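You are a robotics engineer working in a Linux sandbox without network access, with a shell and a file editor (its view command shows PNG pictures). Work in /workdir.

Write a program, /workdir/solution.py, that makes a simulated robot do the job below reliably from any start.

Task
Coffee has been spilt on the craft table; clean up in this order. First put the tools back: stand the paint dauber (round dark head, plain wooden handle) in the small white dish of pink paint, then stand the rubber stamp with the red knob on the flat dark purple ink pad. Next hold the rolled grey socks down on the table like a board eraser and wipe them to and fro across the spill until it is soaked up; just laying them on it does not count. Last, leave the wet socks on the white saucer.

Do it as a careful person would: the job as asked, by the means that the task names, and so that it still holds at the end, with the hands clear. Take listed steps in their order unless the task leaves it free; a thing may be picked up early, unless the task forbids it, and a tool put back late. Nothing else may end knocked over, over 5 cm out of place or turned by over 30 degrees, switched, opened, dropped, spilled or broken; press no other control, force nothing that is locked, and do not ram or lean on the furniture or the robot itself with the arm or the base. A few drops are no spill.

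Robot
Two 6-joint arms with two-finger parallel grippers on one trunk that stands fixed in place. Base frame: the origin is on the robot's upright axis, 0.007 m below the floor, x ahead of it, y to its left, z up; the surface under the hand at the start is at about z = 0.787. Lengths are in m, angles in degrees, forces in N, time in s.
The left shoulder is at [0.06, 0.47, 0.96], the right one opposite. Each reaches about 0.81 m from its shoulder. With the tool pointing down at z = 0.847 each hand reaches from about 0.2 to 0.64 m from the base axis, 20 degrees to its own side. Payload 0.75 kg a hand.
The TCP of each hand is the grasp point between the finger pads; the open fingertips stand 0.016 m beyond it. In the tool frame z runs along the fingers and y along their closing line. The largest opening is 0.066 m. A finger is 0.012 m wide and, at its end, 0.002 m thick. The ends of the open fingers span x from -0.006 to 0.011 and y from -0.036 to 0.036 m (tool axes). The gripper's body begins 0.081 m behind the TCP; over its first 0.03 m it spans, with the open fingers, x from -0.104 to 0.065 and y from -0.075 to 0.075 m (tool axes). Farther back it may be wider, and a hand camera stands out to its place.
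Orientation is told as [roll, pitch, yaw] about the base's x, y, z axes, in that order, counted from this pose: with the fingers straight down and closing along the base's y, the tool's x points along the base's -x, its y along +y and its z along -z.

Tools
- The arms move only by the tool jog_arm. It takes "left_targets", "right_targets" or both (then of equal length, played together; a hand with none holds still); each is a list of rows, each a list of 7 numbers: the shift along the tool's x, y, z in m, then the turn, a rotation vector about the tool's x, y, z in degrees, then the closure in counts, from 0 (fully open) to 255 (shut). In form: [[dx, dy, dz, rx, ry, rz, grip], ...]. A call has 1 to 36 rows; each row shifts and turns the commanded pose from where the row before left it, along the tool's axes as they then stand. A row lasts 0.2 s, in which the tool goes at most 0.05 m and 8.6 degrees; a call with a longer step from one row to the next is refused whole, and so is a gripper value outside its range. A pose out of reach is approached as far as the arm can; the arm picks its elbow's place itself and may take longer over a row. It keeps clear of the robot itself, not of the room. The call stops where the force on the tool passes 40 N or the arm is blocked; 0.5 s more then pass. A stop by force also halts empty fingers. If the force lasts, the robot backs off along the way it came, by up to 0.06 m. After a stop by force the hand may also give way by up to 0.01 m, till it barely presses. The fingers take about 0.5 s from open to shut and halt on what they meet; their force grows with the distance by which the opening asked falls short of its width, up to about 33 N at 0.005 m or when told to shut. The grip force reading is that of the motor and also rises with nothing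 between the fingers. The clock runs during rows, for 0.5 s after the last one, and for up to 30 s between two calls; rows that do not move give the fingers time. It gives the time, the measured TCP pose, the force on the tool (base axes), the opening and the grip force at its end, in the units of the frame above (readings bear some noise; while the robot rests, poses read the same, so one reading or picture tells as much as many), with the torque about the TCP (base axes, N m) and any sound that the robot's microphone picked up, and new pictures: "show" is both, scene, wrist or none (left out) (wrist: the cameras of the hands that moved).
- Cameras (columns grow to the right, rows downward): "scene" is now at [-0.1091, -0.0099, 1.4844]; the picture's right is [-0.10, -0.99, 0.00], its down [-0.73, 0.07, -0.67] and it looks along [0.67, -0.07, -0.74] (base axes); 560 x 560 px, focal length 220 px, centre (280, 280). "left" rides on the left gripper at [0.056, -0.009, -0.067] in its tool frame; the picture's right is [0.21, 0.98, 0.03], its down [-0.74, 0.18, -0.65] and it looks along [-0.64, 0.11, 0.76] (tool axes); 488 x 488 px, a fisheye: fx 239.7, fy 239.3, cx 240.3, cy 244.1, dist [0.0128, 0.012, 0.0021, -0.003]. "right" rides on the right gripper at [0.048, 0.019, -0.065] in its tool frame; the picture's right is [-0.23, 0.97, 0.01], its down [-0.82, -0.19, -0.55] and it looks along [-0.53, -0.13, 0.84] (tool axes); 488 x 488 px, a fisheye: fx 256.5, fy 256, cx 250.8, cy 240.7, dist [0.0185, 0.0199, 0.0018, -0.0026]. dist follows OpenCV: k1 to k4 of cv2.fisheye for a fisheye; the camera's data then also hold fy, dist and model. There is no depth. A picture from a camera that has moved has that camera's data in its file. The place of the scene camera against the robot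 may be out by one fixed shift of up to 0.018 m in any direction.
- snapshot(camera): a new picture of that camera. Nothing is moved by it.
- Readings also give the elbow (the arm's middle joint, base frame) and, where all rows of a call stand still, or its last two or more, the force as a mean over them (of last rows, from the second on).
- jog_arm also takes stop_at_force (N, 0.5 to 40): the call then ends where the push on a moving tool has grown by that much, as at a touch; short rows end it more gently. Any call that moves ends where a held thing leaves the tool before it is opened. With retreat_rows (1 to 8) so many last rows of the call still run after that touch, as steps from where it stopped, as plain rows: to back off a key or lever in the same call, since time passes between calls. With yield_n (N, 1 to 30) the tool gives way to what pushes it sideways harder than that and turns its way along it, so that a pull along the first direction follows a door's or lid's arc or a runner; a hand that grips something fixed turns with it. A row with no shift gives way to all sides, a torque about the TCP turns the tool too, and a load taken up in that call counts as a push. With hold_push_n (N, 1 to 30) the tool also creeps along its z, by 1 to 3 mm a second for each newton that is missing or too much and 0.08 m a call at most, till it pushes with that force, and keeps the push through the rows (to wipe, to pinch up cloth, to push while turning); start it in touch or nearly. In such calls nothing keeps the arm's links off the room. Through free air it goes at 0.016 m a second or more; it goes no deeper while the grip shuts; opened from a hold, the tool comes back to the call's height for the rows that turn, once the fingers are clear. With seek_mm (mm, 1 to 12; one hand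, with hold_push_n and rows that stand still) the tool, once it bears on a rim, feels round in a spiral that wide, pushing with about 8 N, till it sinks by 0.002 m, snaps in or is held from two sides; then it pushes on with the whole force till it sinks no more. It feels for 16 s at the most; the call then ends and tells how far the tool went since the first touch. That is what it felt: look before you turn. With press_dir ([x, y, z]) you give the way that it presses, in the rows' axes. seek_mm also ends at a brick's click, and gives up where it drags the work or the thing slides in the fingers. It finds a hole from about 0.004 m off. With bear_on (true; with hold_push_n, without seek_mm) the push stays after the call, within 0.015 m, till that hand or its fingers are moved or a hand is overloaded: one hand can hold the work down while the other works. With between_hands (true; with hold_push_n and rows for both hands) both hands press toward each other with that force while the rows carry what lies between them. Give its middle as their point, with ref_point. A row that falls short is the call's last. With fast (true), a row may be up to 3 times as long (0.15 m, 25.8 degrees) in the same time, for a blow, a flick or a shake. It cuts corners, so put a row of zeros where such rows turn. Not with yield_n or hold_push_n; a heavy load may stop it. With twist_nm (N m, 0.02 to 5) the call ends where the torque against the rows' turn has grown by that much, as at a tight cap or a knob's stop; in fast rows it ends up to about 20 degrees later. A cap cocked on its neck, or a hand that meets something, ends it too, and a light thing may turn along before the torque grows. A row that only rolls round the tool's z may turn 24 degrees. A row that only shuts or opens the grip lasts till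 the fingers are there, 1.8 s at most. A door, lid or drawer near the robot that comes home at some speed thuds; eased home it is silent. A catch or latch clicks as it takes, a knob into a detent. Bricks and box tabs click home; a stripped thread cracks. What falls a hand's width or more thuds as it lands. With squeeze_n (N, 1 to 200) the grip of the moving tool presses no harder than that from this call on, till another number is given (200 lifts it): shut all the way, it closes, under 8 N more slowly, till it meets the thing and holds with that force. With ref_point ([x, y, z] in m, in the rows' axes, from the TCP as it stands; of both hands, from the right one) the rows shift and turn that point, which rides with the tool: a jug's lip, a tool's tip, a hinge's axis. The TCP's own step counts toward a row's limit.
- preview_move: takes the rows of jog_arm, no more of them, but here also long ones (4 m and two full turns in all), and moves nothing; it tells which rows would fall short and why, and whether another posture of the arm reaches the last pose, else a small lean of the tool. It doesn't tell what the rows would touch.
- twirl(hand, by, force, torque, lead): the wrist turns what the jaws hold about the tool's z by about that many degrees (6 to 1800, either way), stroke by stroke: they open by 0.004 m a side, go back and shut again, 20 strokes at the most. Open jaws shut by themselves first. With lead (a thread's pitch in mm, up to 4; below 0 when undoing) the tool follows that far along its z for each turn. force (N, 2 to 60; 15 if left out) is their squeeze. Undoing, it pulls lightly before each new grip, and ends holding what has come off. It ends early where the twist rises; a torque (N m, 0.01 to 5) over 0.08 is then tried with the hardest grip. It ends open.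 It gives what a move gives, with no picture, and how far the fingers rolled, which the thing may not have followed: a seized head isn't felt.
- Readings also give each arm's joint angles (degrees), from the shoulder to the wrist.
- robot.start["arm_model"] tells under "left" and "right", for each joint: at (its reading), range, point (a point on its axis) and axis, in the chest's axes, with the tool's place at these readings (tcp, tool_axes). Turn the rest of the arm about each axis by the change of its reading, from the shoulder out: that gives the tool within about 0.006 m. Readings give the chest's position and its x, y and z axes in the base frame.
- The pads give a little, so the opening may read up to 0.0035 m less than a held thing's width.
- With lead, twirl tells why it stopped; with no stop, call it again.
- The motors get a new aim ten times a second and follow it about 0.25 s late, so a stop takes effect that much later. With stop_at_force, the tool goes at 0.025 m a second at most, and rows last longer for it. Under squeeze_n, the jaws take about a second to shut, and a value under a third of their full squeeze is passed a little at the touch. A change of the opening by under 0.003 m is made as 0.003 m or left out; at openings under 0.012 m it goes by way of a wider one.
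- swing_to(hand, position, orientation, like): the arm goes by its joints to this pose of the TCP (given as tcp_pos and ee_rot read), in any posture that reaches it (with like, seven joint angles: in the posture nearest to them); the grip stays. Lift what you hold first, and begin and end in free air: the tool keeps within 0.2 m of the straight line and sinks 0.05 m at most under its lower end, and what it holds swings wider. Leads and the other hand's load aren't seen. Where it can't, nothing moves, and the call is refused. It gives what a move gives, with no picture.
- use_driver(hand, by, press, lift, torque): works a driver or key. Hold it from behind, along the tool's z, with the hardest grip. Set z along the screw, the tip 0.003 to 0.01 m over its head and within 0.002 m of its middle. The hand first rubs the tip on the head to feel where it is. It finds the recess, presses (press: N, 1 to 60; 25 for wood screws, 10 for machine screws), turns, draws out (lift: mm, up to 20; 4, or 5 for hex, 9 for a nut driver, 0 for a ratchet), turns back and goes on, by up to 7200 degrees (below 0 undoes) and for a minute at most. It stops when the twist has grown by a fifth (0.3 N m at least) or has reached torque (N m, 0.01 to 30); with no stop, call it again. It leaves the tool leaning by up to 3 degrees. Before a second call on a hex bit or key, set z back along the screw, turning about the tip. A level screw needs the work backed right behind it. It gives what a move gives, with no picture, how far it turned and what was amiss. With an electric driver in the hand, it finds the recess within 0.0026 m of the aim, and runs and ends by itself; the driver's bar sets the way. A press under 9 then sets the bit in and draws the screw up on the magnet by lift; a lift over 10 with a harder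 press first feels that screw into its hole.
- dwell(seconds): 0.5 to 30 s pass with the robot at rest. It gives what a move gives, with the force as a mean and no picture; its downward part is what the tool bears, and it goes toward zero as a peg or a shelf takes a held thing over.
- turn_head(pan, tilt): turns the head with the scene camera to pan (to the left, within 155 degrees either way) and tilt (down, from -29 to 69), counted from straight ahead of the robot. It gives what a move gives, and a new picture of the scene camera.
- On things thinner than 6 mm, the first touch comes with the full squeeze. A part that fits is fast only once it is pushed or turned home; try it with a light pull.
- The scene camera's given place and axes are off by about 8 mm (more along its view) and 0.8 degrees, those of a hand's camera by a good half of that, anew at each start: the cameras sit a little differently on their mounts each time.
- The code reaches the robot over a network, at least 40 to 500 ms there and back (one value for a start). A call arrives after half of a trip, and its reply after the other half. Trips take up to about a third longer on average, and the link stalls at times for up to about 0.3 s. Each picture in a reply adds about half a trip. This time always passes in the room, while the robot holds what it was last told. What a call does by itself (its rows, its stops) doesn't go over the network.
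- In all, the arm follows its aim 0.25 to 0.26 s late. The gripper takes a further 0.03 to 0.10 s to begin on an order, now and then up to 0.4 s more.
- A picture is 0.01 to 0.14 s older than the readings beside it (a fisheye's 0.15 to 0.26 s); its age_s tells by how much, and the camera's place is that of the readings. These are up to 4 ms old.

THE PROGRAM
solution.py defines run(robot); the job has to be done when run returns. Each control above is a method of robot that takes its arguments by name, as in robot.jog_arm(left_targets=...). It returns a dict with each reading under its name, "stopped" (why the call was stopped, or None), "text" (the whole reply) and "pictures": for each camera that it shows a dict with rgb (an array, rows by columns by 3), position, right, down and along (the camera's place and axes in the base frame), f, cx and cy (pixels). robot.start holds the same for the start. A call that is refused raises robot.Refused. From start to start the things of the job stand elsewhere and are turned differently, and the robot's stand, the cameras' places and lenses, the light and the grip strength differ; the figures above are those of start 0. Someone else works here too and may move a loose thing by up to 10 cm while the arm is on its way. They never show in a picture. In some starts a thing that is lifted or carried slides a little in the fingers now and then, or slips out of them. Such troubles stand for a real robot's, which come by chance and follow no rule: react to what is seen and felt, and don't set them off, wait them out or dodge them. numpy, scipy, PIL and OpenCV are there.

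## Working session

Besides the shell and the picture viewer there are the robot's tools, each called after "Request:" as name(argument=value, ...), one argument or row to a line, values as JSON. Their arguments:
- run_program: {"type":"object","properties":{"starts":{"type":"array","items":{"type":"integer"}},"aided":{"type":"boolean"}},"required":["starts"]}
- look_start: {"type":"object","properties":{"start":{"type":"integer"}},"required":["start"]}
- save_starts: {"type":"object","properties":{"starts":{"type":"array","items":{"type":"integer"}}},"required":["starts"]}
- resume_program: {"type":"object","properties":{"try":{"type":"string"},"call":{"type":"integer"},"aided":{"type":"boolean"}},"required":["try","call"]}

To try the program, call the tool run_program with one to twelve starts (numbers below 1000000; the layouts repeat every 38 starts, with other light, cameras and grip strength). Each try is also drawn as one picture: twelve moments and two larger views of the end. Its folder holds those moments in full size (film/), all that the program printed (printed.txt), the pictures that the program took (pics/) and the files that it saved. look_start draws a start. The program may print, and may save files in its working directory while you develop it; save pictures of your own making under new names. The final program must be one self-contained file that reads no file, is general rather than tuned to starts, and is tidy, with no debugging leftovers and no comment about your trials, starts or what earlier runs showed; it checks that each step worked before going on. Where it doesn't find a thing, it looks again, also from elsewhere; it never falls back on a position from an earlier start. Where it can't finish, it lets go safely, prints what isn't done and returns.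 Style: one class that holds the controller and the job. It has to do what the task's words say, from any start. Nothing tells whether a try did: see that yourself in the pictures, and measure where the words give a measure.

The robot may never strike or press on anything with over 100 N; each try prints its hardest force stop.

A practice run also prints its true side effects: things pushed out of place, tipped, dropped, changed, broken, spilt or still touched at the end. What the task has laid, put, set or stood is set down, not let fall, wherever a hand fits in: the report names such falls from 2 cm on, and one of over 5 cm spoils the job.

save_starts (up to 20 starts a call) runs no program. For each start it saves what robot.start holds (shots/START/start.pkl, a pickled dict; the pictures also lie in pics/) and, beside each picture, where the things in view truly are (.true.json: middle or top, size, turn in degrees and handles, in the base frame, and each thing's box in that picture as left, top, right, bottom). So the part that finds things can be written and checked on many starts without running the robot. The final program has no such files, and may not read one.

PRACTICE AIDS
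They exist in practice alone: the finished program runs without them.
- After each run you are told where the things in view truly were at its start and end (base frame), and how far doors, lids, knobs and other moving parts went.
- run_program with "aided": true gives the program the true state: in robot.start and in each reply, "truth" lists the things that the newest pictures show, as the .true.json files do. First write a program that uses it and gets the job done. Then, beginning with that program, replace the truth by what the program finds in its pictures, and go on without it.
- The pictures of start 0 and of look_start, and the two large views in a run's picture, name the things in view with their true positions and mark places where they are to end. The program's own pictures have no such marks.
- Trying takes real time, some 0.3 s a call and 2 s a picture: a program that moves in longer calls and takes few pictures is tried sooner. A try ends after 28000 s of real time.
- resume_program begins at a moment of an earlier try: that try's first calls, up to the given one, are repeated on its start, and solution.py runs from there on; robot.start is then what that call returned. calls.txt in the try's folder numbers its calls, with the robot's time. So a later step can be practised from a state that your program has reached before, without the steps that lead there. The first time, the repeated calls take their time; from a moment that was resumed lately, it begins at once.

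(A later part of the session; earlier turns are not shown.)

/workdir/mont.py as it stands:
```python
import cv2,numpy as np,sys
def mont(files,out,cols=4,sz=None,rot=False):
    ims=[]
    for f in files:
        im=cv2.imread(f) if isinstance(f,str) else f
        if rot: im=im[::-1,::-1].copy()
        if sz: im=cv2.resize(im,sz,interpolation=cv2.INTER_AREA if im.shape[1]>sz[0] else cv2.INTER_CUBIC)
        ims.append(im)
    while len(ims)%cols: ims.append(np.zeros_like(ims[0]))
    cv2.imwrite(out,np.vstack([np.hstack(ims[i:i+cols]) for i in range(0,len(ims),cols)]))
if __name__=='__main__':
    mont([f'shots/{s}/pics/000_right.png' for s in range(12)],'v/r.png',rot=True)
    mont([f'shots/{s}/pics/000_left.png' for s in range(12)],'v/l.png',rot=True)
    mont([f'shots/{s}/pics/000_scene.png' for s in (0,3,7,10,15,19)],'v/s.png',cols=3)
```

View /workdir/v/r.png

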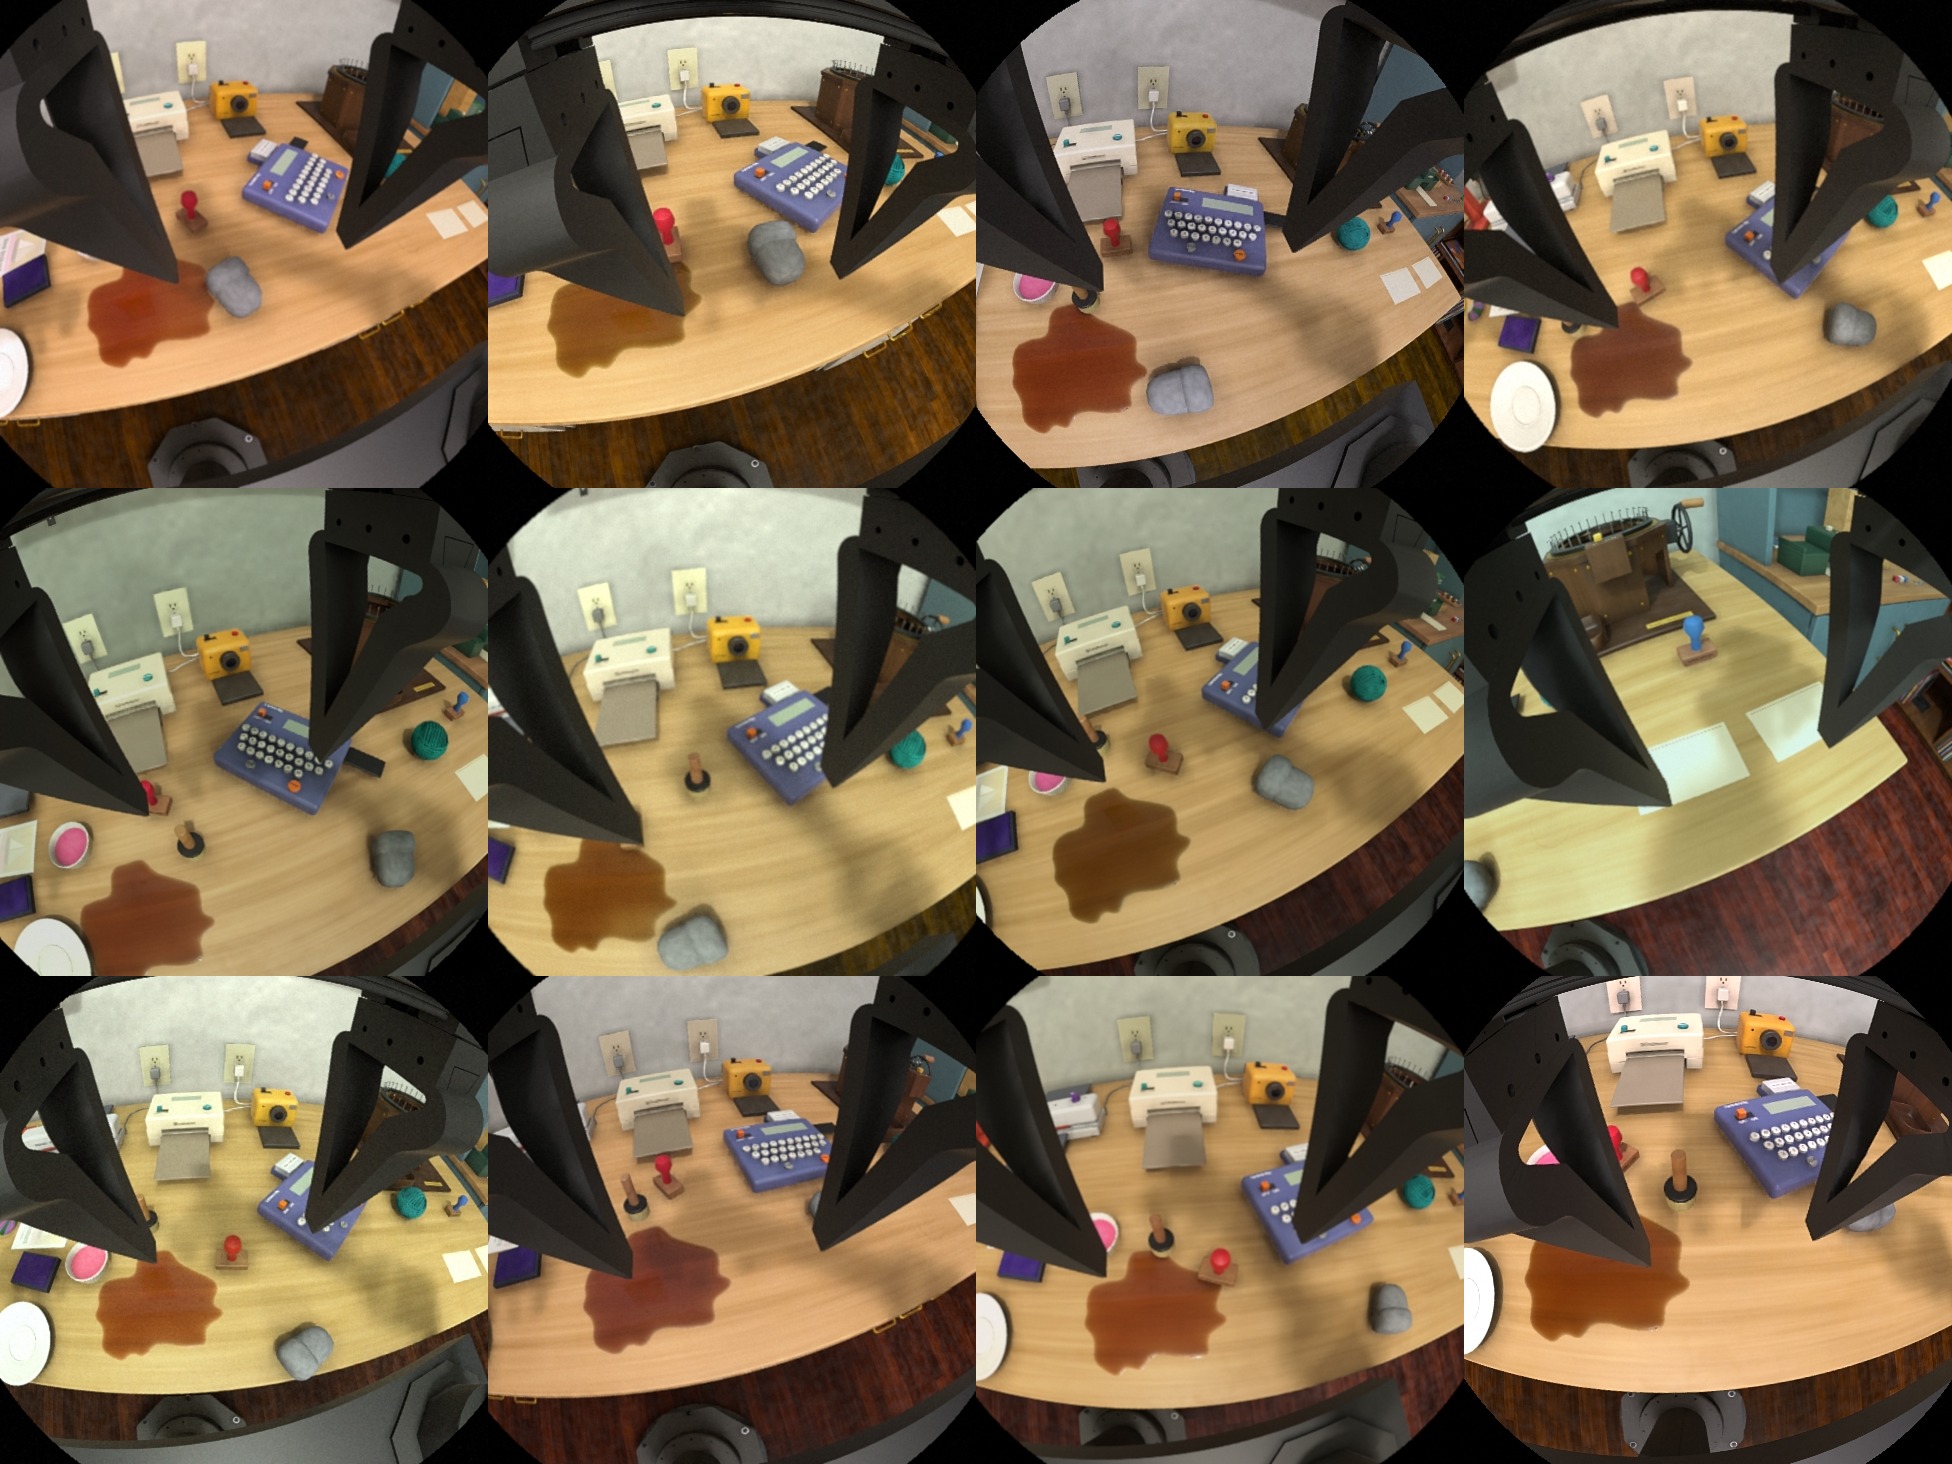

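View /workdir/v/l.png

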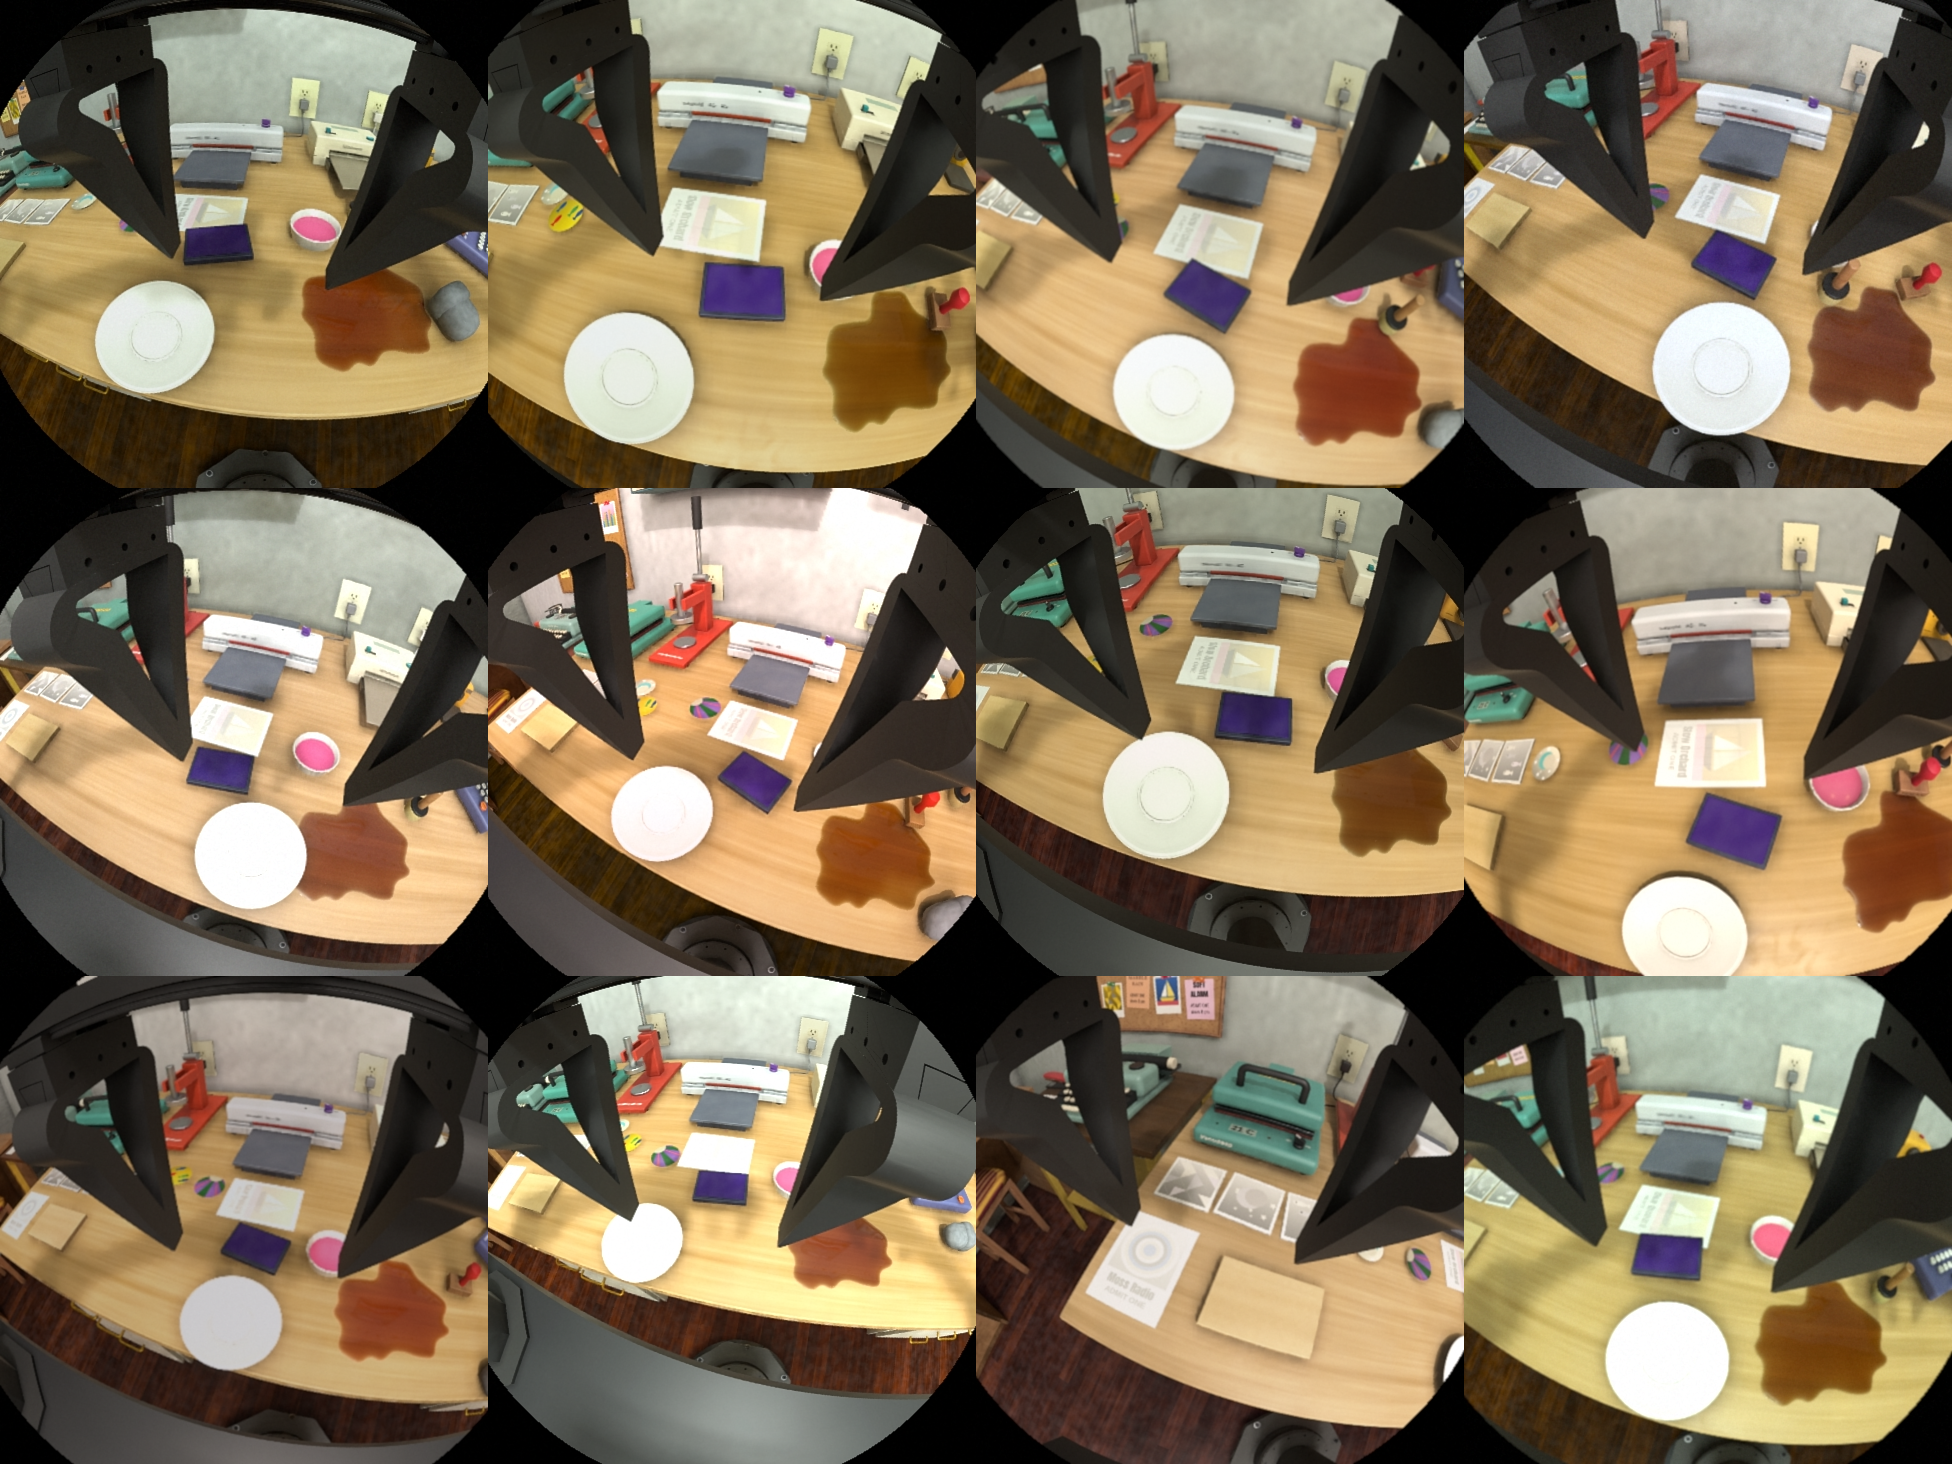

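View /workdir/v/s.png

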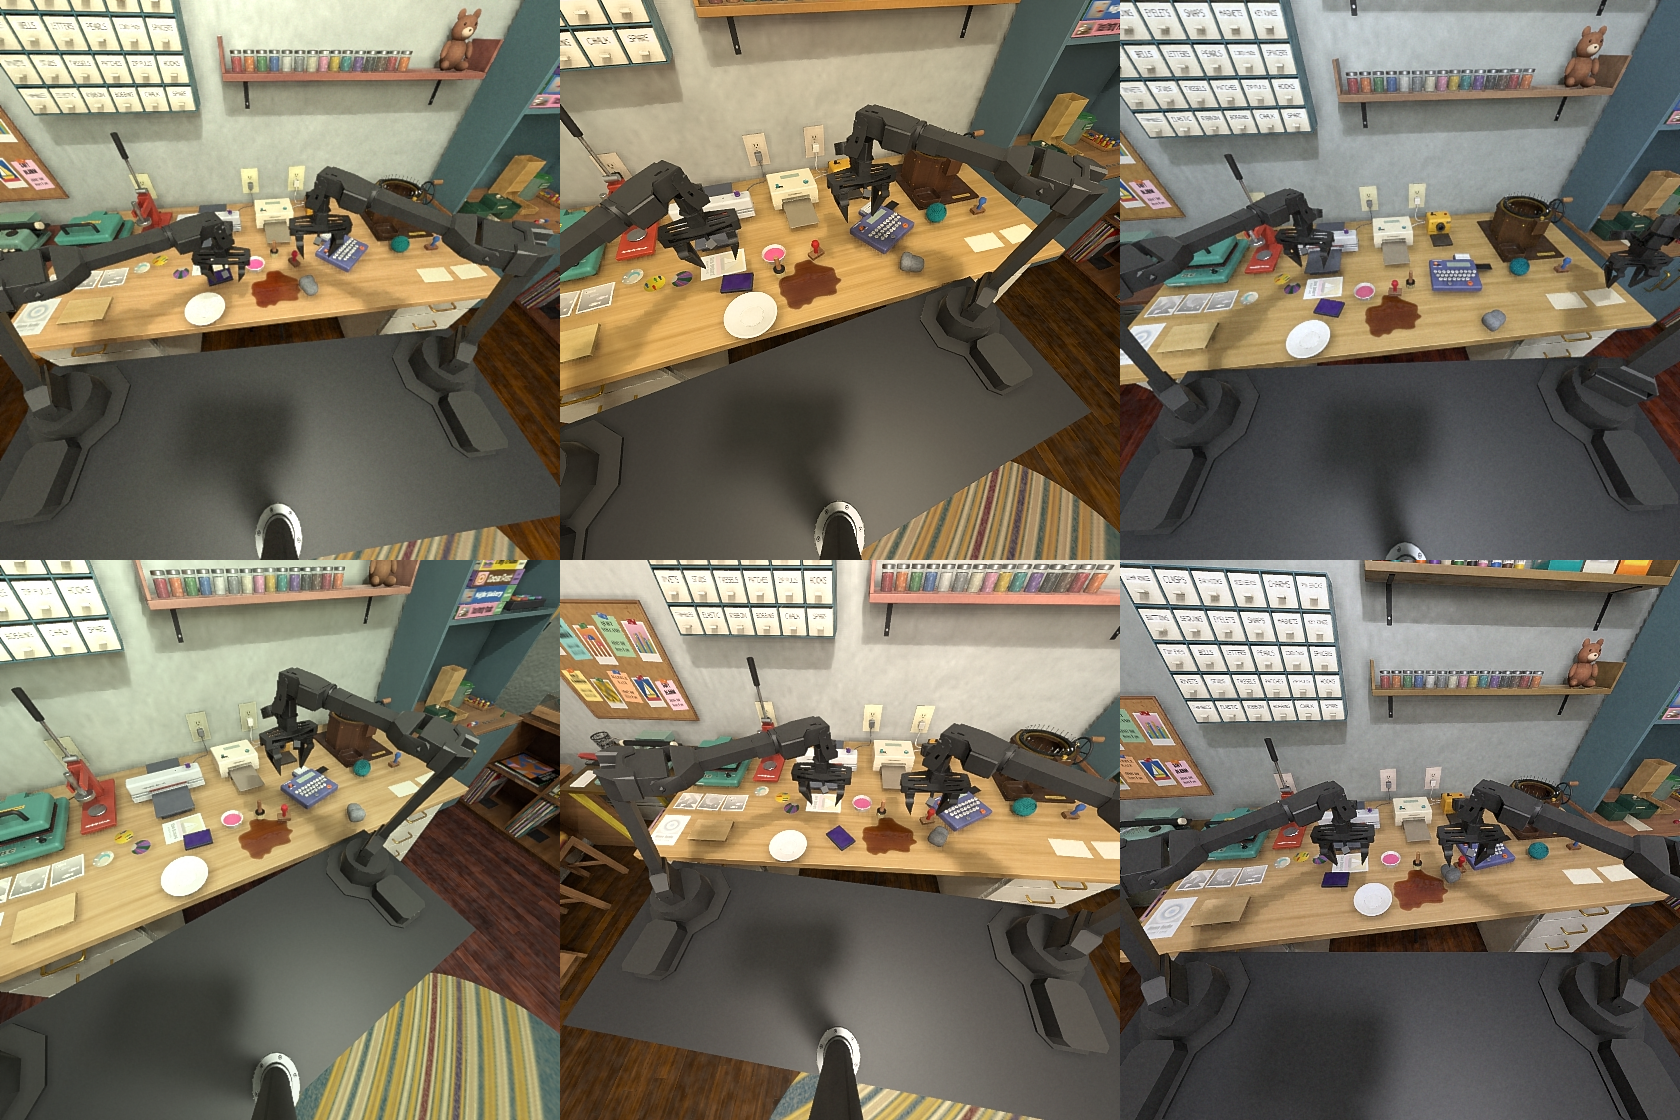

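```bash
cd /workdir; cat > base.py <<'E'
import numpy as np, pickle, os, sys, time
from scipy.spatial.transform import Rotation as Rot
DOWN = np.diag([-1., 1., -1.])
def rpy_to_R(rpy): return Rot.from_euler('xyz', rpy, degrees=True).as_matrix() @ DOWN
def R_to_rpy(R): return Rot.from_matrix(R @ DOWN).as_euler('xyz', degrees=True)
def tool_R(heading, tilt):
    return Rot.from_euler('yz', [-tilt, heading], degrees=True).as_matrix() @ DOWN
def pose(r, h): return np.array(r[h+'_tcp_pos']), rpy_to_R(r[h+'_ee_rot'])
E
python3 - <<'E'
from base import *
np.set_printoptions(precision=3,suppress=True,linewidth=200)
for s in range(20):
    d=pickle.load(open(f'shots/{s}/start.pkl','rb'))
    o=[]
    for h in ['left','right']:
        p,R=pose(d,h); c=d['pictures'][h]
        o+= [R.T@(c['position']-p), R.T@c['along'], c['f'], c['rgb'].shape[0]]
    c=d['pictures']['scene']
    print(s,*o,c['position'],c['f'])
E
cat > exp1.py <<'E'
def run(robot):
    np.set_printoptions(precision=4,suppress=True,linewidth=200)
    print(os.getcwd(), os.listdir('.'), sys.version)
    log=[]
    r=robot.start
    h='right'
    cp,cR=pose(r,h)
    def show(tag,r):
        p,R=pose(r,h)
        print(tag,'t',r['time'],'cmd',cp,'err mm',np.round((p-cp)*1000,1),'rot',np.round(Rot.from_matrix(R@cR.T).as_rotvec(degrees=True),1),'F',r[h+'_ft_force'],r[h+'_joint angles'],r['stopped'])
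        log.append((tag,cp.copy(),cR.copy(),r))
    def go(p,R,grip=0,step=0.03,show_='none',**kw):
        nonlocal cp,cR
        p=np.array(p,float)
        rv=Rot.from_matrix(cR.T@R).as_rotvec()
        n=max(1,int(np.ceil(max(np.linalg.norm(p-cp)/step,np.degrees(np.linalg.norm(rv))/7))))
        rows=[];Rk=cR
        for k in range(n):
            rows.append([*(Rk.T@(p-cp)/n),*np.degrees(rv/n),grip]); Rk=Rk@Rot.from_rotvec(rv/n).as_matrix()
        rows=[[float(x) for x in w] for w in rows]
        r=robot.jog_arm(**{h+'_targets':rows},show=show_,**kw)
        cp,cR=p,R
        show('go',r); return r
    for i in range(3): r=go(cp,cR)
    print(r['text']); print(r.keys())
    for d in [(0,0,-.05),(0,0,0),(0,0,.05),(0,0,0),(0.05,0,0),(-0.05,0,0),(0,.05,0),(0,-.05,0)]: go(cp+d,cR)
    show('dwell',robot.dwell(seconds=1))
    for i in range(6): go(cp+(0,0,-.002),cR)
    for i in range(6): go(cp+(0,0,.002),cR)
    for i in range(6): go(cp+(0.002,0,0),cR)
    for i in range(6): go(cp+(-0.002,0,0),cR)
    az=38
    u=np.array([np.cos(np.radians(az)),np.sin(np.radians(az)),0]); S=np.array([.06,-.47,0])
    for rr in [.5,.55,.6,.65,.68,.70,.71,.72]:
        r=go(S+u*rr+(0,0,.95),tool_R(az,35),show_='both' if rr in(.55,.68) else 'none')
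    print(r['text'])
    r=go(S+u*.6+(0,0,.95),tool_R(az,35))
    print(robot.preview_move(right_targets=[[0,0,0.3,0,0,0,0]]))
    r=robot.swing_to(hand='right',position=[0.25,-0.05,1.2],orientation=[float(x) for x in R_to_rpy(tool_R(90,45))])
    cp,cR=np.array([0.25,-0.05,1.2]),tool_R(90,45)
    show('swing',r); print(r['text'])
    r=go(cp,cR,show_='both')
    r=go(cp,cR,grip=255,show_='wrist')
    print(r['text'])
    r=robot.snapshot(camera='scene'); print(r['text'], r.keys())
    pickle.dump(log,open('log.pkl','wb'))
E
cat base.py exp1.py > solution.py
```

```text
0 [ 0.056 -0.008 -0.067] [-0.638  0.11   0.762] 239.7 488 [ 0.048  0.02  -0.065] [-0.532 -0.132  0.836] 256.5 488 [-0.109 -0.01   1.484] 219.5
1 [ 0.053 -0.007 -0.071] [-0.565  0.153  0.81 ] 267.1 488 [ 0.048  0.021 -0.07 ] [-0.624 -0.123  0.772] 254.0 488 [-0.111  0.014  1.482] 268.8
2 [ 0.049 -0.019 -0.067] [-0.586  0.107  0.803] 265.7 488 [ 0.049  0.011 -0.064] [-0.515 -0.199  0.834] 240.7 488 [-0.109 -0.006  1.484] 271.4
3 [ 0.055 -0.012 -0.067] [-0.579  0.154  0.8  ] 264.9 488 [ 0.048  0.01  -0.065] [-0.627 -0.116  0.77 ] 243.6 488 [-0.124 -0.034  1.474] 255.4
4 [ 0.046 -0.006 -0.065] [-0.55   0.136  0.824] 246.8 488 [ 0.054  0.013 -0.067] [-0.644 -0.13   0.754] 264.0 488 [-0.133 -0.033  1.465] 223.0
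5 [ 0.044 -0.016 -0.066] [-0.588  0.166  0.791] 246.9 488 [ 0.046  0.012 -0.064] [-0.616 -0.168  0.77 ] 270.3 488 [-0.122 -0.005  1.469] 225.7
6 [ 0.047 -0.017 -0.069] [-0.501  0.198  0.842] 263.1 488 [ 0.054  0.014 -0.066] [-0.559 -0.185  0.808] 243.7 488 [-0.108 -0.001  1.485] 250.3
7 [ 0.047 -0.011 -0.065] [-0.539  0.122  0.833] 256.9 488 [ 0.049  0.02  -0.069] [-0.568 -0.098  0.817] 252.4 488 [-0.106 -0.004  1.488] 226.2
8 [ 0.056 -0.011 -0.07 ] [-0.614  0.17   0.771] 275.2 488 [ 0.057  0.012 -0.067] [-0.536 -0.176  0.825] 251.9 488 [-0.113 -0.01   1.479] 277.6
9 [ 0.051 -0.019 -0.068] [-0.558  0.132  0.819] 239.1 488 [ 0.054  0.011 -0.066] [-0.583 -0.104  0.806] 261.2 488 [-0.112  0.004  1.481] 223.4
10 [ 0.048 -0.013 -0.068] [-0.539  0.113  0.834] 247.4 488 [ 0.047  0.01  -0.066] [-0.576 -0.138  0.806] 257.0 488 [-0.128 -0.049  1.478] 232.5
11 [ 0.048 -0.017 -0.064] [-0.606  0.171  0.777] 252.6 488 [ 0.044  0.016 -0.065] [-0.535 -0.084  0.841] 259.8 488 [-0.11  -0.003  1.482] 242.9
12 [ 0.052 -0.017 -0.071] [-0.532  0.162  0.831] 254.5 488 [ 0.049  0.02  -0.066] [-0.581 -0.104  0.807] 256.6 488 [-0.124 -0.013  1.468] 287.7
13 [ 0.054 -0.012 -0.07 ] [-0.578  0.086  0.812] 263.4 488 [ 0.05   0.011 -0.068] [-0.558 -0.166  0.813] 261.3 488 [-0.127 -0.018  1.466] 240.9
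14 [ 0.057 -0.014 -0.07 ] [-0.502  0.164  0.849] 258.6 488 [ 0.045  0.02  -0.067] [-0.574 -0.162  0.803] 253.2 488 [-0.126 -0.014  1.466] 291.1
15 [ 0.053 -0.015 -0.066] [-0.502  0.198  0.842] 247.5 488 [ 0.054  0.012 -0.066] [-0.59  -0.103  0.801] 262.5 488 [-0.118  0.012  1.474] 217.5
16 [ 0.048 -0.012 -0.065] [-0.625  0.228  0.746] 254.5 488 [ 0.056  0.018 -0.071] [-0.561 -0.102  0.822] 244.8 488 [-0.113  0.006  1.479] 257.0
17 [ 0.054 -0.01  -0.068] [-0.535  0.197  0.822] 250.3 488 [ 0.051  0.019 -0.067] [-0.515 -0.194  0.835] 249.5 488 [-0.106 -0.015  1.489] 261.2
18 [ 0.043 -0.017 -0.065] [-0.575  0.14   0.806] 260.2 488 [ 0.059  0.011 -0.07 ] [-0.547 -0.172  0.819] 233.5 488 [-0.128 -0.017  1.465] 227.2
19 [ 0.055 -0.011 -0.068] [-0.561  0.101  0.822] 249.0 488 [ 0.048  0.02  -0.066] [-0.567 -0.098  0.818] 249.3 488 [-0.101 -0.001  1.496] 221.8
```

Request:
run_program(
  starts=[0],
  aided=true,
)

```text
start 0: the program ran to its end; ended at 45 s after 50 calls; force stops 0; side effects: none; picture: runs/002_start0/film.png
truly, at the start (base frame, m): paint dauber middle [0.634, -0.067, 0.829], turned -115.0 degrees; dish of pink paint middle [0.568, 0.022, 0.799], turned 50.0 degrees; rubber stamp middle [0.571, -0.149, 0.823], turned 28.0 degrees; ink pad middle [0.518, 0.17, 0.795], turned 106.0 degrees; rolled socks middle [0.417, -0.185, 0.812], turned 110.0 degrees; saucer middle [0.358, 0.209, 0.796], turned -167.0 degrees; ticket in a laminating pouch middle [0.599, 0.216, 0.787], turned -178.0 degrees; badge blank with its print middle [0.555, 0.333, 0.789], turned 98.0 degrees; label maker q key middle [0.555, -0.322, 0.826], slid to -0.0 (shut 0.0, open 0.003); label maker a key middle [0.546, -0.343, 0.826], slid to -0.0 (shut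 0.0, open 0.003); label maker z key middle [0.538, -0.364, 0.826], slid to -0.0 (shut 0.0, open 0.003); label maker power switch middle [0.592, -0.293, 0.829], slid to 0.0 (shut 0.0, open 0.014); label maker w key middle [0.568, -0.335, 0.826], slid to -0.0 (shut 0.0, open 0.003); label maker s key middle [0.559, -0.356, 0.826], slid to -0.0 (shut 0.0, open 0.003); label maker x key middle [0.551, -0.377, 0.826], slid to -0.0 (shut 0.0, open 0.003); label maker e key middle [0.58, -0.347, 0.826], slid to -0.0 (shut 0.0, open 0.003)
truly, at the end (base frame, m): paint dauber middle [0.634, -0.067, 0.829], turned -115.0 degrees; dish of pink paint middle [0.568, 0.022, 0.799], turned 50.0 degrees; rubber stamp middle [0.571, -0.149, 0.823], turned 28.0 degrees; ink pad middle [0.518, 0.17, 0.795], turned 106.0 degrees; rolled socks middle [0.417, -0.185, 0.812], turned 110.0 degrees; saucer middle [0.358, 0.209, 0.796], turned -167.0 degrees; ticket in a laminating pouch middle [0.599, 0.216, 0.787], turned -178.0 degrees; badge blank with its print middle [0.555, 0.333, 0.789], turned 98.0 degrees
truly, parts that move: label maker q key slides from 0 (shut) to 3 (open) mm: -0 at the start, -0 to -0 on the way, -0 at the end; label maker a key slides from 0 (shut) to 3 (open) mm: -0 at the start, -0 to -0 on the way, -0 at the end; label maker z key slides from 0 (shut) to 3 (open) mm: -0 at the start, -0 to -0 on the way, -0 at the end; label maker power switch slides from 0 (shut) to 14 (open) mm: 0 at the start, 0 to 0 on the way, 0 at the end; label maker w key slides from 0 (shut) to 3 (open) mm: -0 at the start, -0 to -0 on the way, -0 at the end; label maker s key slides from 0 (shut) to 3 (open) mm: -0 at the start, -0 to -0 on the way, -0 at the end; label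 maker x key slides from 0 (shut) to 3 (open) mm: -0 at the start, -0 to -0 on the way, -0 at the end; label maker e key slides from 0 (shut) to 3 (open) mm: -0 at the start, -0 to -0 on the way, -0 at the end
n': [0.0, 0.003]}, {'name': 'label maker x key', 'centre': [0.551, -0.377, 0.826], 'handles': [[0.551, -0.377, 0.829]], 'moves': 'slides', 'axis': [0.0, 0.0, -1.0], 'now': -0.0, 'shut_open': [0.0, 0.003]}, {'name': 'label maker f key', 'centre': [0.584, -0.381, 0.826], 'handles': [[0.584, -0.381, 0.829]], 'moves': 'slides', 'axis': [0.0, 0.0, -1.0], 'now': -0.0, 'shut_open': [0.0, 0.003]}], 'pictures': {}}
swing t 42.5 cmd [ 0.25 -0.05  1.2 ] err mm [  6.8   4.8 -22.4] rot [-2.3  1.5 -0.4] F [0.1, 0.6, -8.7] [55.4, -0.2, 0.0, 77.8, 25.3, 67.6, -36.0] None
time: 42.5
left_tcp_pos: [0.3363, 0.111, 0.9866]
left_ee_rot: [0.7, 0.5, 0.0]
left_ft_force: [0.6, -2.2, 2.5]
left_wrist_torque: [0.29, 0.23, 0.01]
left_opening: 0.0661
left_finger_force: 0.0
left_joint angles: [52.4, 19.9, 0.0, 76.9, 0.0, 84.1, 52.4]
left_elbow: [0.156, 0.3449, 1.2221]
right_tcp_pos: [0.2568, -0.0452, 1.1776]
right_ee_rot: [2.0, -42.7, 88.2]
right_ft_force: [0.1, 0.6, -8.7]
right_wrist_torque: [0.22, -0.23, -0.23]
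right_opening: 0.0661
right_finger_force: 0.0
right_joint angles: [55.4, -0.2, 0.0, 77.8, 25.3, 67.6, -36.0]
right_elbow: [0.093, -0.4221, 1.2599]
chest position: [-0.0001, -0.0001, 0.96]
chest axes: [[1.0, 0.0, 0.0], [0.0, 1.0, 0.0], [0.0, 0.0, 1.0]]
head pan, tilt: [-5.8, 47.6]
go t 43.3 cmd [ 0.25 -0.05  1.2 ] err mm [  5.7   5.1 -21.8] rot [-2.3  1.5 -0.1] F [0.5, 0.1, -8.4] [55.5, -0.2, 0.0, 77.7, 25.5, 67.9, -36.0] None
go t 44.6 cmd [ 0.25 -0.05  1.2 ] err mm [  4.5   5.1 -20.9] rot [-2.4  1.3 -0.1] F [-0.8, 1.1, -8.1] [55.7, -0.3, 0.0, 77.7, 25.2, 67.9, -36.0] None
time: 44.6
left_tcp_pos: [0.3363, 0.111, 0.9866]
left_ee_rot: [0.7, 0.5, 0.0]
left_ft_force: [1.2, -2.0, 1.5]
left_mean force: [1.45, -2.17, 2.27]
left_wrist_torque: [0.27, 0.24, 0.0]
left_opening: 0.0661
left_finger_force: 0.0
left_joint angles: [52.4, 19.9, 0.0, 76.9, 0.0, 84.1, 52.4]
left_elbow: [0.156, 0.3449, 1.2221]
right_tcp_pos: [0.2545, -0.0449, 1.1791]
right_ee_rot: [1.8, -42.6, 88.7]
right_ft_force: [-0.8, 1.1, -8.1]
right_mean force: [1.07, 1.51, -6.58]
right_wrist_torque: [0.16, -0.19, -0.11]
right_opening: 0.0
right_finger_force: 26.1
right_joint angles: [55.7, -0.3, 0.0, 77.7, 25.2, 67.9, -36.0]
right_elbow: [0.093, -0.4221, 1.2599]
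right joints allow a turn about the tool's z of: [210.0, -140.0]
chest position: [-0.0001, -0.0001, 0.96]
chest axes: [[1.0, 0.0, 0.0], [0.0, 1.0, 0.0], [0.0, 0.0, 1.0]]
head pan, tilt: [-5.8, 47.6]
taken dict_keys(['stopped', 'text', 'taken', 'truth', 'pictures'])
```

```bash
cd /workdir; ls -R runs/002_start0 | head -50; grep -E '^(go|dwell|swing|/|dict)' runs/002_start0/printed.txt | cut -c1-200; grep -i "short" runs/002_start0/printed.txt | cut -c1-700
```

```text
runs/002_start0:
calls.txt
film
film.png
log.pkl
pics
printed.txt
solution.py

runs/002_start0/film:
00_0s.png
01_5s.png
02_12s.png
03_17s.png
04_23s.png
05_28s.png
06_34s.png
07_37s.png
08_42s.png
09_43s.png
10_45s.png
11_45s.png

runs/002_start0/pics:
000_left.json
000_left.png
000_right.json
000_right.png
000_scene.json
000_scene.png
043_right.json
043_right.png
043_scene.json
043_scene.png
046_right.json
046_right.png
046_scene.json
046_scene.png
054_right.json
054_right.png
054_scene.json
054_scene.png
055_right.json
055_right.png
056_scene.json
056_scene.png
/workdir/runs/002_start0 ['.link', 'solution.py', 'printed.txt', 'pics'] 3.13.15 (main, Aug  5 2026, 12:25:43) [GCC 15.3.0]
go t 0.8 cmd [ 0.319  -0.1542  1.0702] err mm [0. 0. 0.] rot [0. 0. 0.] F [-5.0, -5.3, -5.9] [50.6, 10.1, 0.0, 75.0, 0.1, 95.4, 50.5] None
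go t 1.6 cmd [ 0.319  -0.1542  1.0702] err mm [0. 0. 0.] rot [0. 0. 0.] F [-5.3, -5.5, -5.8] [50.6, 10.1, 0.0, 75.0, 0.1, 95.4, 50.5] None
go t 2.4 cmd [ 0.319  -0.1542  1.0702] err mm [0. 0. 0.] rot [0. 0. 0.] F [-5.5, -5.4, -5.7] [50.6, 10.1, 0.0, 75.0, 0.1, 95.4, 50.5] None
dict_keys(['stopped', 'text', 'time', 'left_tcp_pos', 'left_ee_rot', 'left_ft_force', 'left_mean force', 'left_wrist_torque', 'left_opening', 'left_finger_force', 'left_joint angles', 'left_elbow', 'r
go t 3.3 cmd [ 0.319  -0.1542  1.0202] err mm [0.9 0.1 3.8] rot [-0.  -0.  -0.1] F [6.6, 5.7, 5.7] [50.6, 10.2, 0.0, 83.8, 0.1, 86.6, 50.5] None
go t 4.1 cmd [ 0.319  -0.1542  1.0202] err mm [0.5 0.2 2.9] rot [-0.  -0.  -0.1] F [5.6, 7.4, 6.1] [50.6, 10.2, 0.0, 84.0, 0.1, 86.4, 50.5] None
go t 5.3 cmd [ 0.319  -0.1542  1.0702] err mm [-0.5 -0.8 -1.3] rot [-0.2  0.2  0. ] F [-6.7, -9.6, -9.5] [50.6, 10.1, 0.0, 75.3, 0.1, 95.4, 50.5] None
go t 6.1 cmd [ 0.319  -0.1542  1.0702] err mm [-0.4 -0.6 -0.3] rot [-0.1  0.1  0. ] F [-7.9, -8.9, -9.7] [50.6, 10.1, 0.0, 75.1, 0.1, 95.5, 50.5] None
go t 7.1 cmd [ 0.369  -0.1542  1.0702] err mm [-4.2 -0.4  4.2] rot [ 0.3 -0.2 -0. ] F [-13.6, -13.5, -10.7] [45.9, 16.5, 0.0, 65.1, 0.1, 98.6, 45.9] None
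go t 8.1 cmd [ 0.319  -0.1542  1.0702] err mm [ 3.   1.5 -7.1] rot [-0.9  0.8  0. ] F [13.5, 15.2, 8.1] [50.4, 11.5, 0.0, 74.6, 0.1, 95.7, 50.2] None
go t 9.1 cmd [ 0.319  -0.1042  1.0702] err mm [-0.8 -2.   2.1] rot [ 0.3 -0.3 -0. ] F [-11.2, -15.7, -10.8] [54.6, 18.2, 0.0, 63.0, 0.1, 99.0, 54.5] None
go t 10.1 cmd [ 0.319  -0.1542  1.0702] err mm [ 1.8  3.9 -7.7] rot [-0.9  0.8  0. ] F [12.4, 15.3, 6.9] [50.8, 11.8, 0.0, 74.3, 0.1, 95.7, 50.6] None
dwell t 11.7 cmd [ 0.319  -0.1542  1.0702] err mm [ 1.7  3.4 -8. ] rot [-0.9  0.8  0. ] F [11.1, 16.5, 8.4] [50.7, 11.7, 0.0, 74.5, 0.1, 95.7, 50.6] None
go t 12.5 cmd [ 0.319  -0.1542  1.0682] err mm [ 1.7  3.1 -7.9] rot [-0.9  0.8  0. ] F [12.8, 16.4, 7.8] [50.7, 11.7, 0.0, 74.9, 0.1, 95.3, 50.6] None
go t 13.3 cmd [ 0.319  -0.1542  1.0662] err mm [ 1.8  3.1 -7.7] rot [-1.   0.8  0. ] F [12.5, 17.0, 7.6] [50.7, 11.6, 0.0, 75.3, 0.1, 95.0, 50.6] None
go t 14.1 cmd [ 0.319  -0.1542  1.0642] err mm [ 1.1  2.1 -7.9] rot [-1.   0.8  0. ] F [11.4, 16.3, 7.4] [50.7, 11.4, 0.0, 76.0, 0.1, 94.5, 50.5] None
go t 14.8 cmd [ 0.319  -0.1542  1.0622] err mm [ 1.   1.9 -7.3] rot [-0.9  0.8  0. ] F [11.8, 16.0, 6.6] [50.7, 11.3, 0.0, 76.4, 0.1, 94.1, 50.5] None
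go t 15.6 cmd [ 0.319  -0.1542  1.0602] err mm [ 1.3  2.3 -6.7] rot [-0.8  0.7  0. ] F [12.3, 15.3, 6.4] [50.7, 11.3, 0.0, 76.7, 0.1, 93.7, 50.5] None
go t 16.4 cmd [ 0.319  -0.1542  1.0582] err mm [ 1.2  2.2 -7.1] rot [-0.9  0.8  0. ] F [12.3, 16.2, 6.3] [50.6, 11.3, 0.0, 77.1, 0.1, 93.4, 50.5] None
go t 17.2 cmd [ 0.319  -0.1542  1.0602] err mm [ 1.2  2.2 -9.2] rot [-0.9  0.8  0. ] F [4.8, 6.9, -1.9] [50.7, 11.3, 0.0, 77.2, 0.1, 93.4, 50.5] None
go t 18.0 cmd [ 0.319  -0.1542  1.0622] err mm [  0.7   1.4 -11.1] rot [-1.1  1.   0. ] F [-1.0, -0.6, -8.3] [50.7, 11.3, 0.0, 77.1, 0.1, 93.6, 50.5] None
go t 18.8 cmd [ 0.319  -0.1542  1.0642] err mm [  0.8   1.7 -10.7] rot [-1.   0.9  0. ] F [-2.0, -1.0, -9.9] [50.7, 11.3, 0.0, 76.7, 0.1, 94.0, 50.5] None
go t 19.6 cmd [ 0.319  -0.1542  1.0662] err mm [  0.6   1.5 -10.3] rot [-1.1  0.9  0. ] F [-1.1, -1.3, -8.7] [50.7, 11.3, 0.0, 76.3, 0.1, 94.5, 50.5] None
go t 20.4 cmd [ 0.319  -0.1542  1.0682] err mm [  0.3   1.3 -10.7] rot [-1.1  0.9  0. ] F [-1.0, -0.4, -9.4] [50.7, 11.3, 0.0, 75.9, 0.1, 94.8, 50.5] None
go t 21.2 cmd [ 0.319  -0.1542  1.0702] err mm [  0.5   1.4 -10.1] rot [-1.   0.9  0. ] F [-1.7, -1.7, -8.5] [50.7, 11.3, 0.0, 75.5, 0.1, 95.2, 50.5] None
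go t 22.0 cmd [ 0.321  -0.1542  1.0702] err mm [ 0.4  1.5 -7.7] rot [-0.7  0.6  0. ] F [-3.8, -3.9, -9.1] [50.5, 11.3, 0.0, 75.0, 0.1, 95.3, 50.3] None
go t 22.8 cmd [ 0.323  -0.1542  1.0702] err mm [-0.2  0.9 -6.1] rot [-0.6  0.5  0. ] F [-5.4, -5.3, -10.1] [50.3, 11.3, 0.0, 74.7, 0.1, 95.4, 50.1] None
go t 23.6 cmd [ 0.325  -0.1542  1.0702] err mm [-0.9  0.6 -4.4] rot [-0.4  0.4  0. ] F [-6.5, -6.3, -8.4] [50.1, 11.3, 0.0, 74.4, 0.1, 95.5, 50.0] None
go t 24.4 cmd [ 0.327  -0.1542  1.0702] err mm [-0.8 -0.7 -2.3] rot [-0.2  0.3  0. ] F [-7.9, -8.2, -9.5] [49.8, 11.3, 0.0, 74.0, 0.1, 95.7, 49.7] None
go t 25.1 cmd [ 0.329  -0.1542  1.0702] err mm [-1.8 -0.7 -1.1] rot [-0.1  0.1  0. ] F [-7.9, -7.8, -6.9] [49.6, 11.3, 0.0, 73.7, 0.1, 95.8, 49.5] None
go t 25.9 cmd [ 0.331  -0.1542  1.0702] err mm [-1.9 -0.7  1.8] rot [ 0.2 -0.1 -0. ] F [-10.1, -12.5, -8.6] [49.4, 11.2, 0.0, 73.2, 0.1, 95.9, 49.3] None
go t 26.7 cmd [ 0.329  -0.1542  1.0702] err mm [ 0.4 -1.   1.8] rot [ 0.2 -0.1 -0.1] F [-3.1, -3.2, -1.0] [49.4, 11.3, 0.0, 73.2, 0.1, 95.9, 49.3] None
go t 27.5 cmd [ 0.327  -0.1542  1.0702] err mm [ 2.3 -0.9  1.8] rot [ 0.2 -0.1 -0. ] F [3.3, 3.6, 4.8] [49.4, 11.3, 0.0, 73.2, 0.1, 95.9, 49.3] None
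go t 28.3 cmd [ 0.325  -0.1542  1.0702] err mm [2.2 0.6 1.1] rot [ 0.1  0.  -0. ] F [7.1, 7.2, 6.9] [49.8, 11.3, 0.0, 73.3, 0.1, 95.9, 49.6] None
go t 29.1 cmd [ 0.323  -0.1542  1.0702] err mm [2.9 1.1 0.3] rot [0. 0. 0.] F [8.3, 8.4, 6.9] [49.9, 11.3, 0.0, 73.4, 0.1, 95.9, 49.8] None
go t 29.9 cmd [ 0.321  -0.1542  1.0702] err mm [ 2.1  1.1 -3.1] rot [-0.4  0.4  0.1] F [10.6, 11.6, 8.2] [50.2, 11.3, 0.0, 74.1, 0.1, 95.8, 50.0] None
go t 30.7 cmd [ 0.319  -0.1542  1.0702] err mm [ 2.6  1.5 -5. ] rot [-0.6  0.5  0.1] F [11.3, 12.2, 7.0] [50.5, 11.3, 0.0, 74.4, 0.1, 95.7, 50.3] None
go t 32.9 cmd [ 0.454  -0.1622  0.95  ] err mm [-1.2  0.9  7.5] rot [ 0.6 -0.2 -0.1] F [0.8, 2.2, 5.5] [38.1, 10.0, 0.0, 104.6, 0.3, 29.9, -0.1] None
go t 33.9 cmd [ 0.4934 -0.1314  0.95  ] err mm [-4.3 -1.5  2.2] rot [0.5 0.  0.1] F [-12.2, -10.3, -2.3] [38.0, 18.5, 0.0, 93.1, 0.7, 33.1, -0.5] None
go t 35.0 cmd [ 0.5328 -0.1006  0.95  ] err mm [-3.4 -1.6  3. ] rot [0.4 0.  0. ] F [-14.3, -12.2, -3.1] [38.0, 27.8, 0.0, 78.0, 0.5, 39.1, -0.3] None
go t 36.0 cmd [ 0.5722 -0.0698  0.95  ] err mm [-1.3 -0.1  1.7] rot [0.3 0.1 0. ] F [-18.7, -15.7, -4.1] [38.0, 39.5, 0.0, 57.9, 0.4, 47.6, -0.1] None
go t 36.7 cmd [ 0.5958 -0.0514  0.95  ] err mm [-1.4 -0.   1.2] rot [0.3 0.2 0. ] F [-23.1, -18.9, -5.0] [38.0, 48.6, 0.0, 41.1, 0.4, 55.3, -0.1] None
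go t 37.7 cmd [ 0.6116 -0.039   0.95  ] err mm [-0.6  0.5  4.5] rot [ 0.5 -0.1  0. ] F [-14.9, -11.8, -1.5] [38.0, 60.8, 0.0, 17.1, 0.4, 66.7, -0.1] None
go t 38.5 cmd [ 0.6195 -0.0329  0.95  ] err mm [-8.5 -5.4  1.5] rot [0.3 0.1 0. ] F [-9.3, -7.1, 0.9] [38.0, 62.1, 0.0, 14.9, 0.4, 68.0, -0.1] None
go t 39.3 cmd [ 0.6274 -0.0267  0.95  ] err mm [-16.4 -11.6   1.5] rot [0.3 0.1 0. ] F [-9.7, -7.9, -0.2] [38.0, 62.1, 0.0, 14.9, 0.4, 68.0, -0.1] None
go t 41.0 cmd [ 0.5328 -0.1006  0.95  ] err mm [-15.6 -11.3 -16.2] rot [-0.8  1.5 -0.1] F [16.2, 13.9, -1.4] [38.0, 26.8, 0.0, 82.8, 0.3, 37.2, -0.1] None
swing t 42.5 cmd [ 0.25 -0.05  1.2 ] err mm [  6.8   4.8 -22.4] rot [-2.3  1.5 -0.4] F [0.1, 0.6, -8.7] [55.4, -0.2, 0.0, 77.8, 25.3, 67.6, -36.0] None
go t 43.3 cmd [ 0.25 -0.05  1.2 ] err mm [  5.7   5.1 -21.8] rot [-2.3  1.5 -0.1] F [0.5, 0.1, -8.4] [55.5, -0.2, 0.0, 77.7, 25.5, 67.9, -36.0] None
go t 44.6 cmd [ 0.25 -0.05  1.2 ] err mm [  4.5   5.1 -20.9] rot [-2.4  1.3 -0.1] F [-0.8, 1.1, -8.1] [55.7, -0.3, 0.0, 77.7, 25.2, 67.9, -36.0] None
right hand out of reach, approached as far as the arm can: row 1 (row 1: the arm is stretched; short by 0.01 m and 0.0 degrees)
{'stopped': None, 'text': 'right hand would fall short: row 1 (row 1: joint 2 at its end (1 is at the shoulder); short by 0.076 m and 0.0 degrees; no clear posture reaches the last pose from here)', 'right hand would fall short': 'row 1 (row 1: joint 2 at its end (1 is at the shoulder); short by 0.076 m and 0.0 degrees; no clear posture reaches the last pose from here)', 'truth': [{'name': 'paint dauber', 'centre': [0.634, -0.067, 0.829], 'size': [0.04, 0.04, 0.085], 'yaw': -115.0, 'tilt': 0, 'foot_top_z': [0.787, 0.872]}, {'name': 'dish of pink paint', 'centre': [0.568, 0.022, 0.799], 'size': [0.084, 0.082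, 0.025], 'yaw': 50.0, 'tilt': 0, 'foot_top_z': [0.787, 0.812]}, {'name': 'rubber stam
```

```bash
cd /workdir; python3 -c "
from mont import *
d='runs/002_start0/pics/'
a=cv2.imread(d+'054_scene.png')[80:330,180:430]
mont([d+'043_right.png',d+'046_right.png',d+'055_right.png',d+'046_scene.png',a,'runs/002_start0/film/07_37s.png'],'v/a.png',cols=3,sz=(560,560))"
```

```text
(no output)
```

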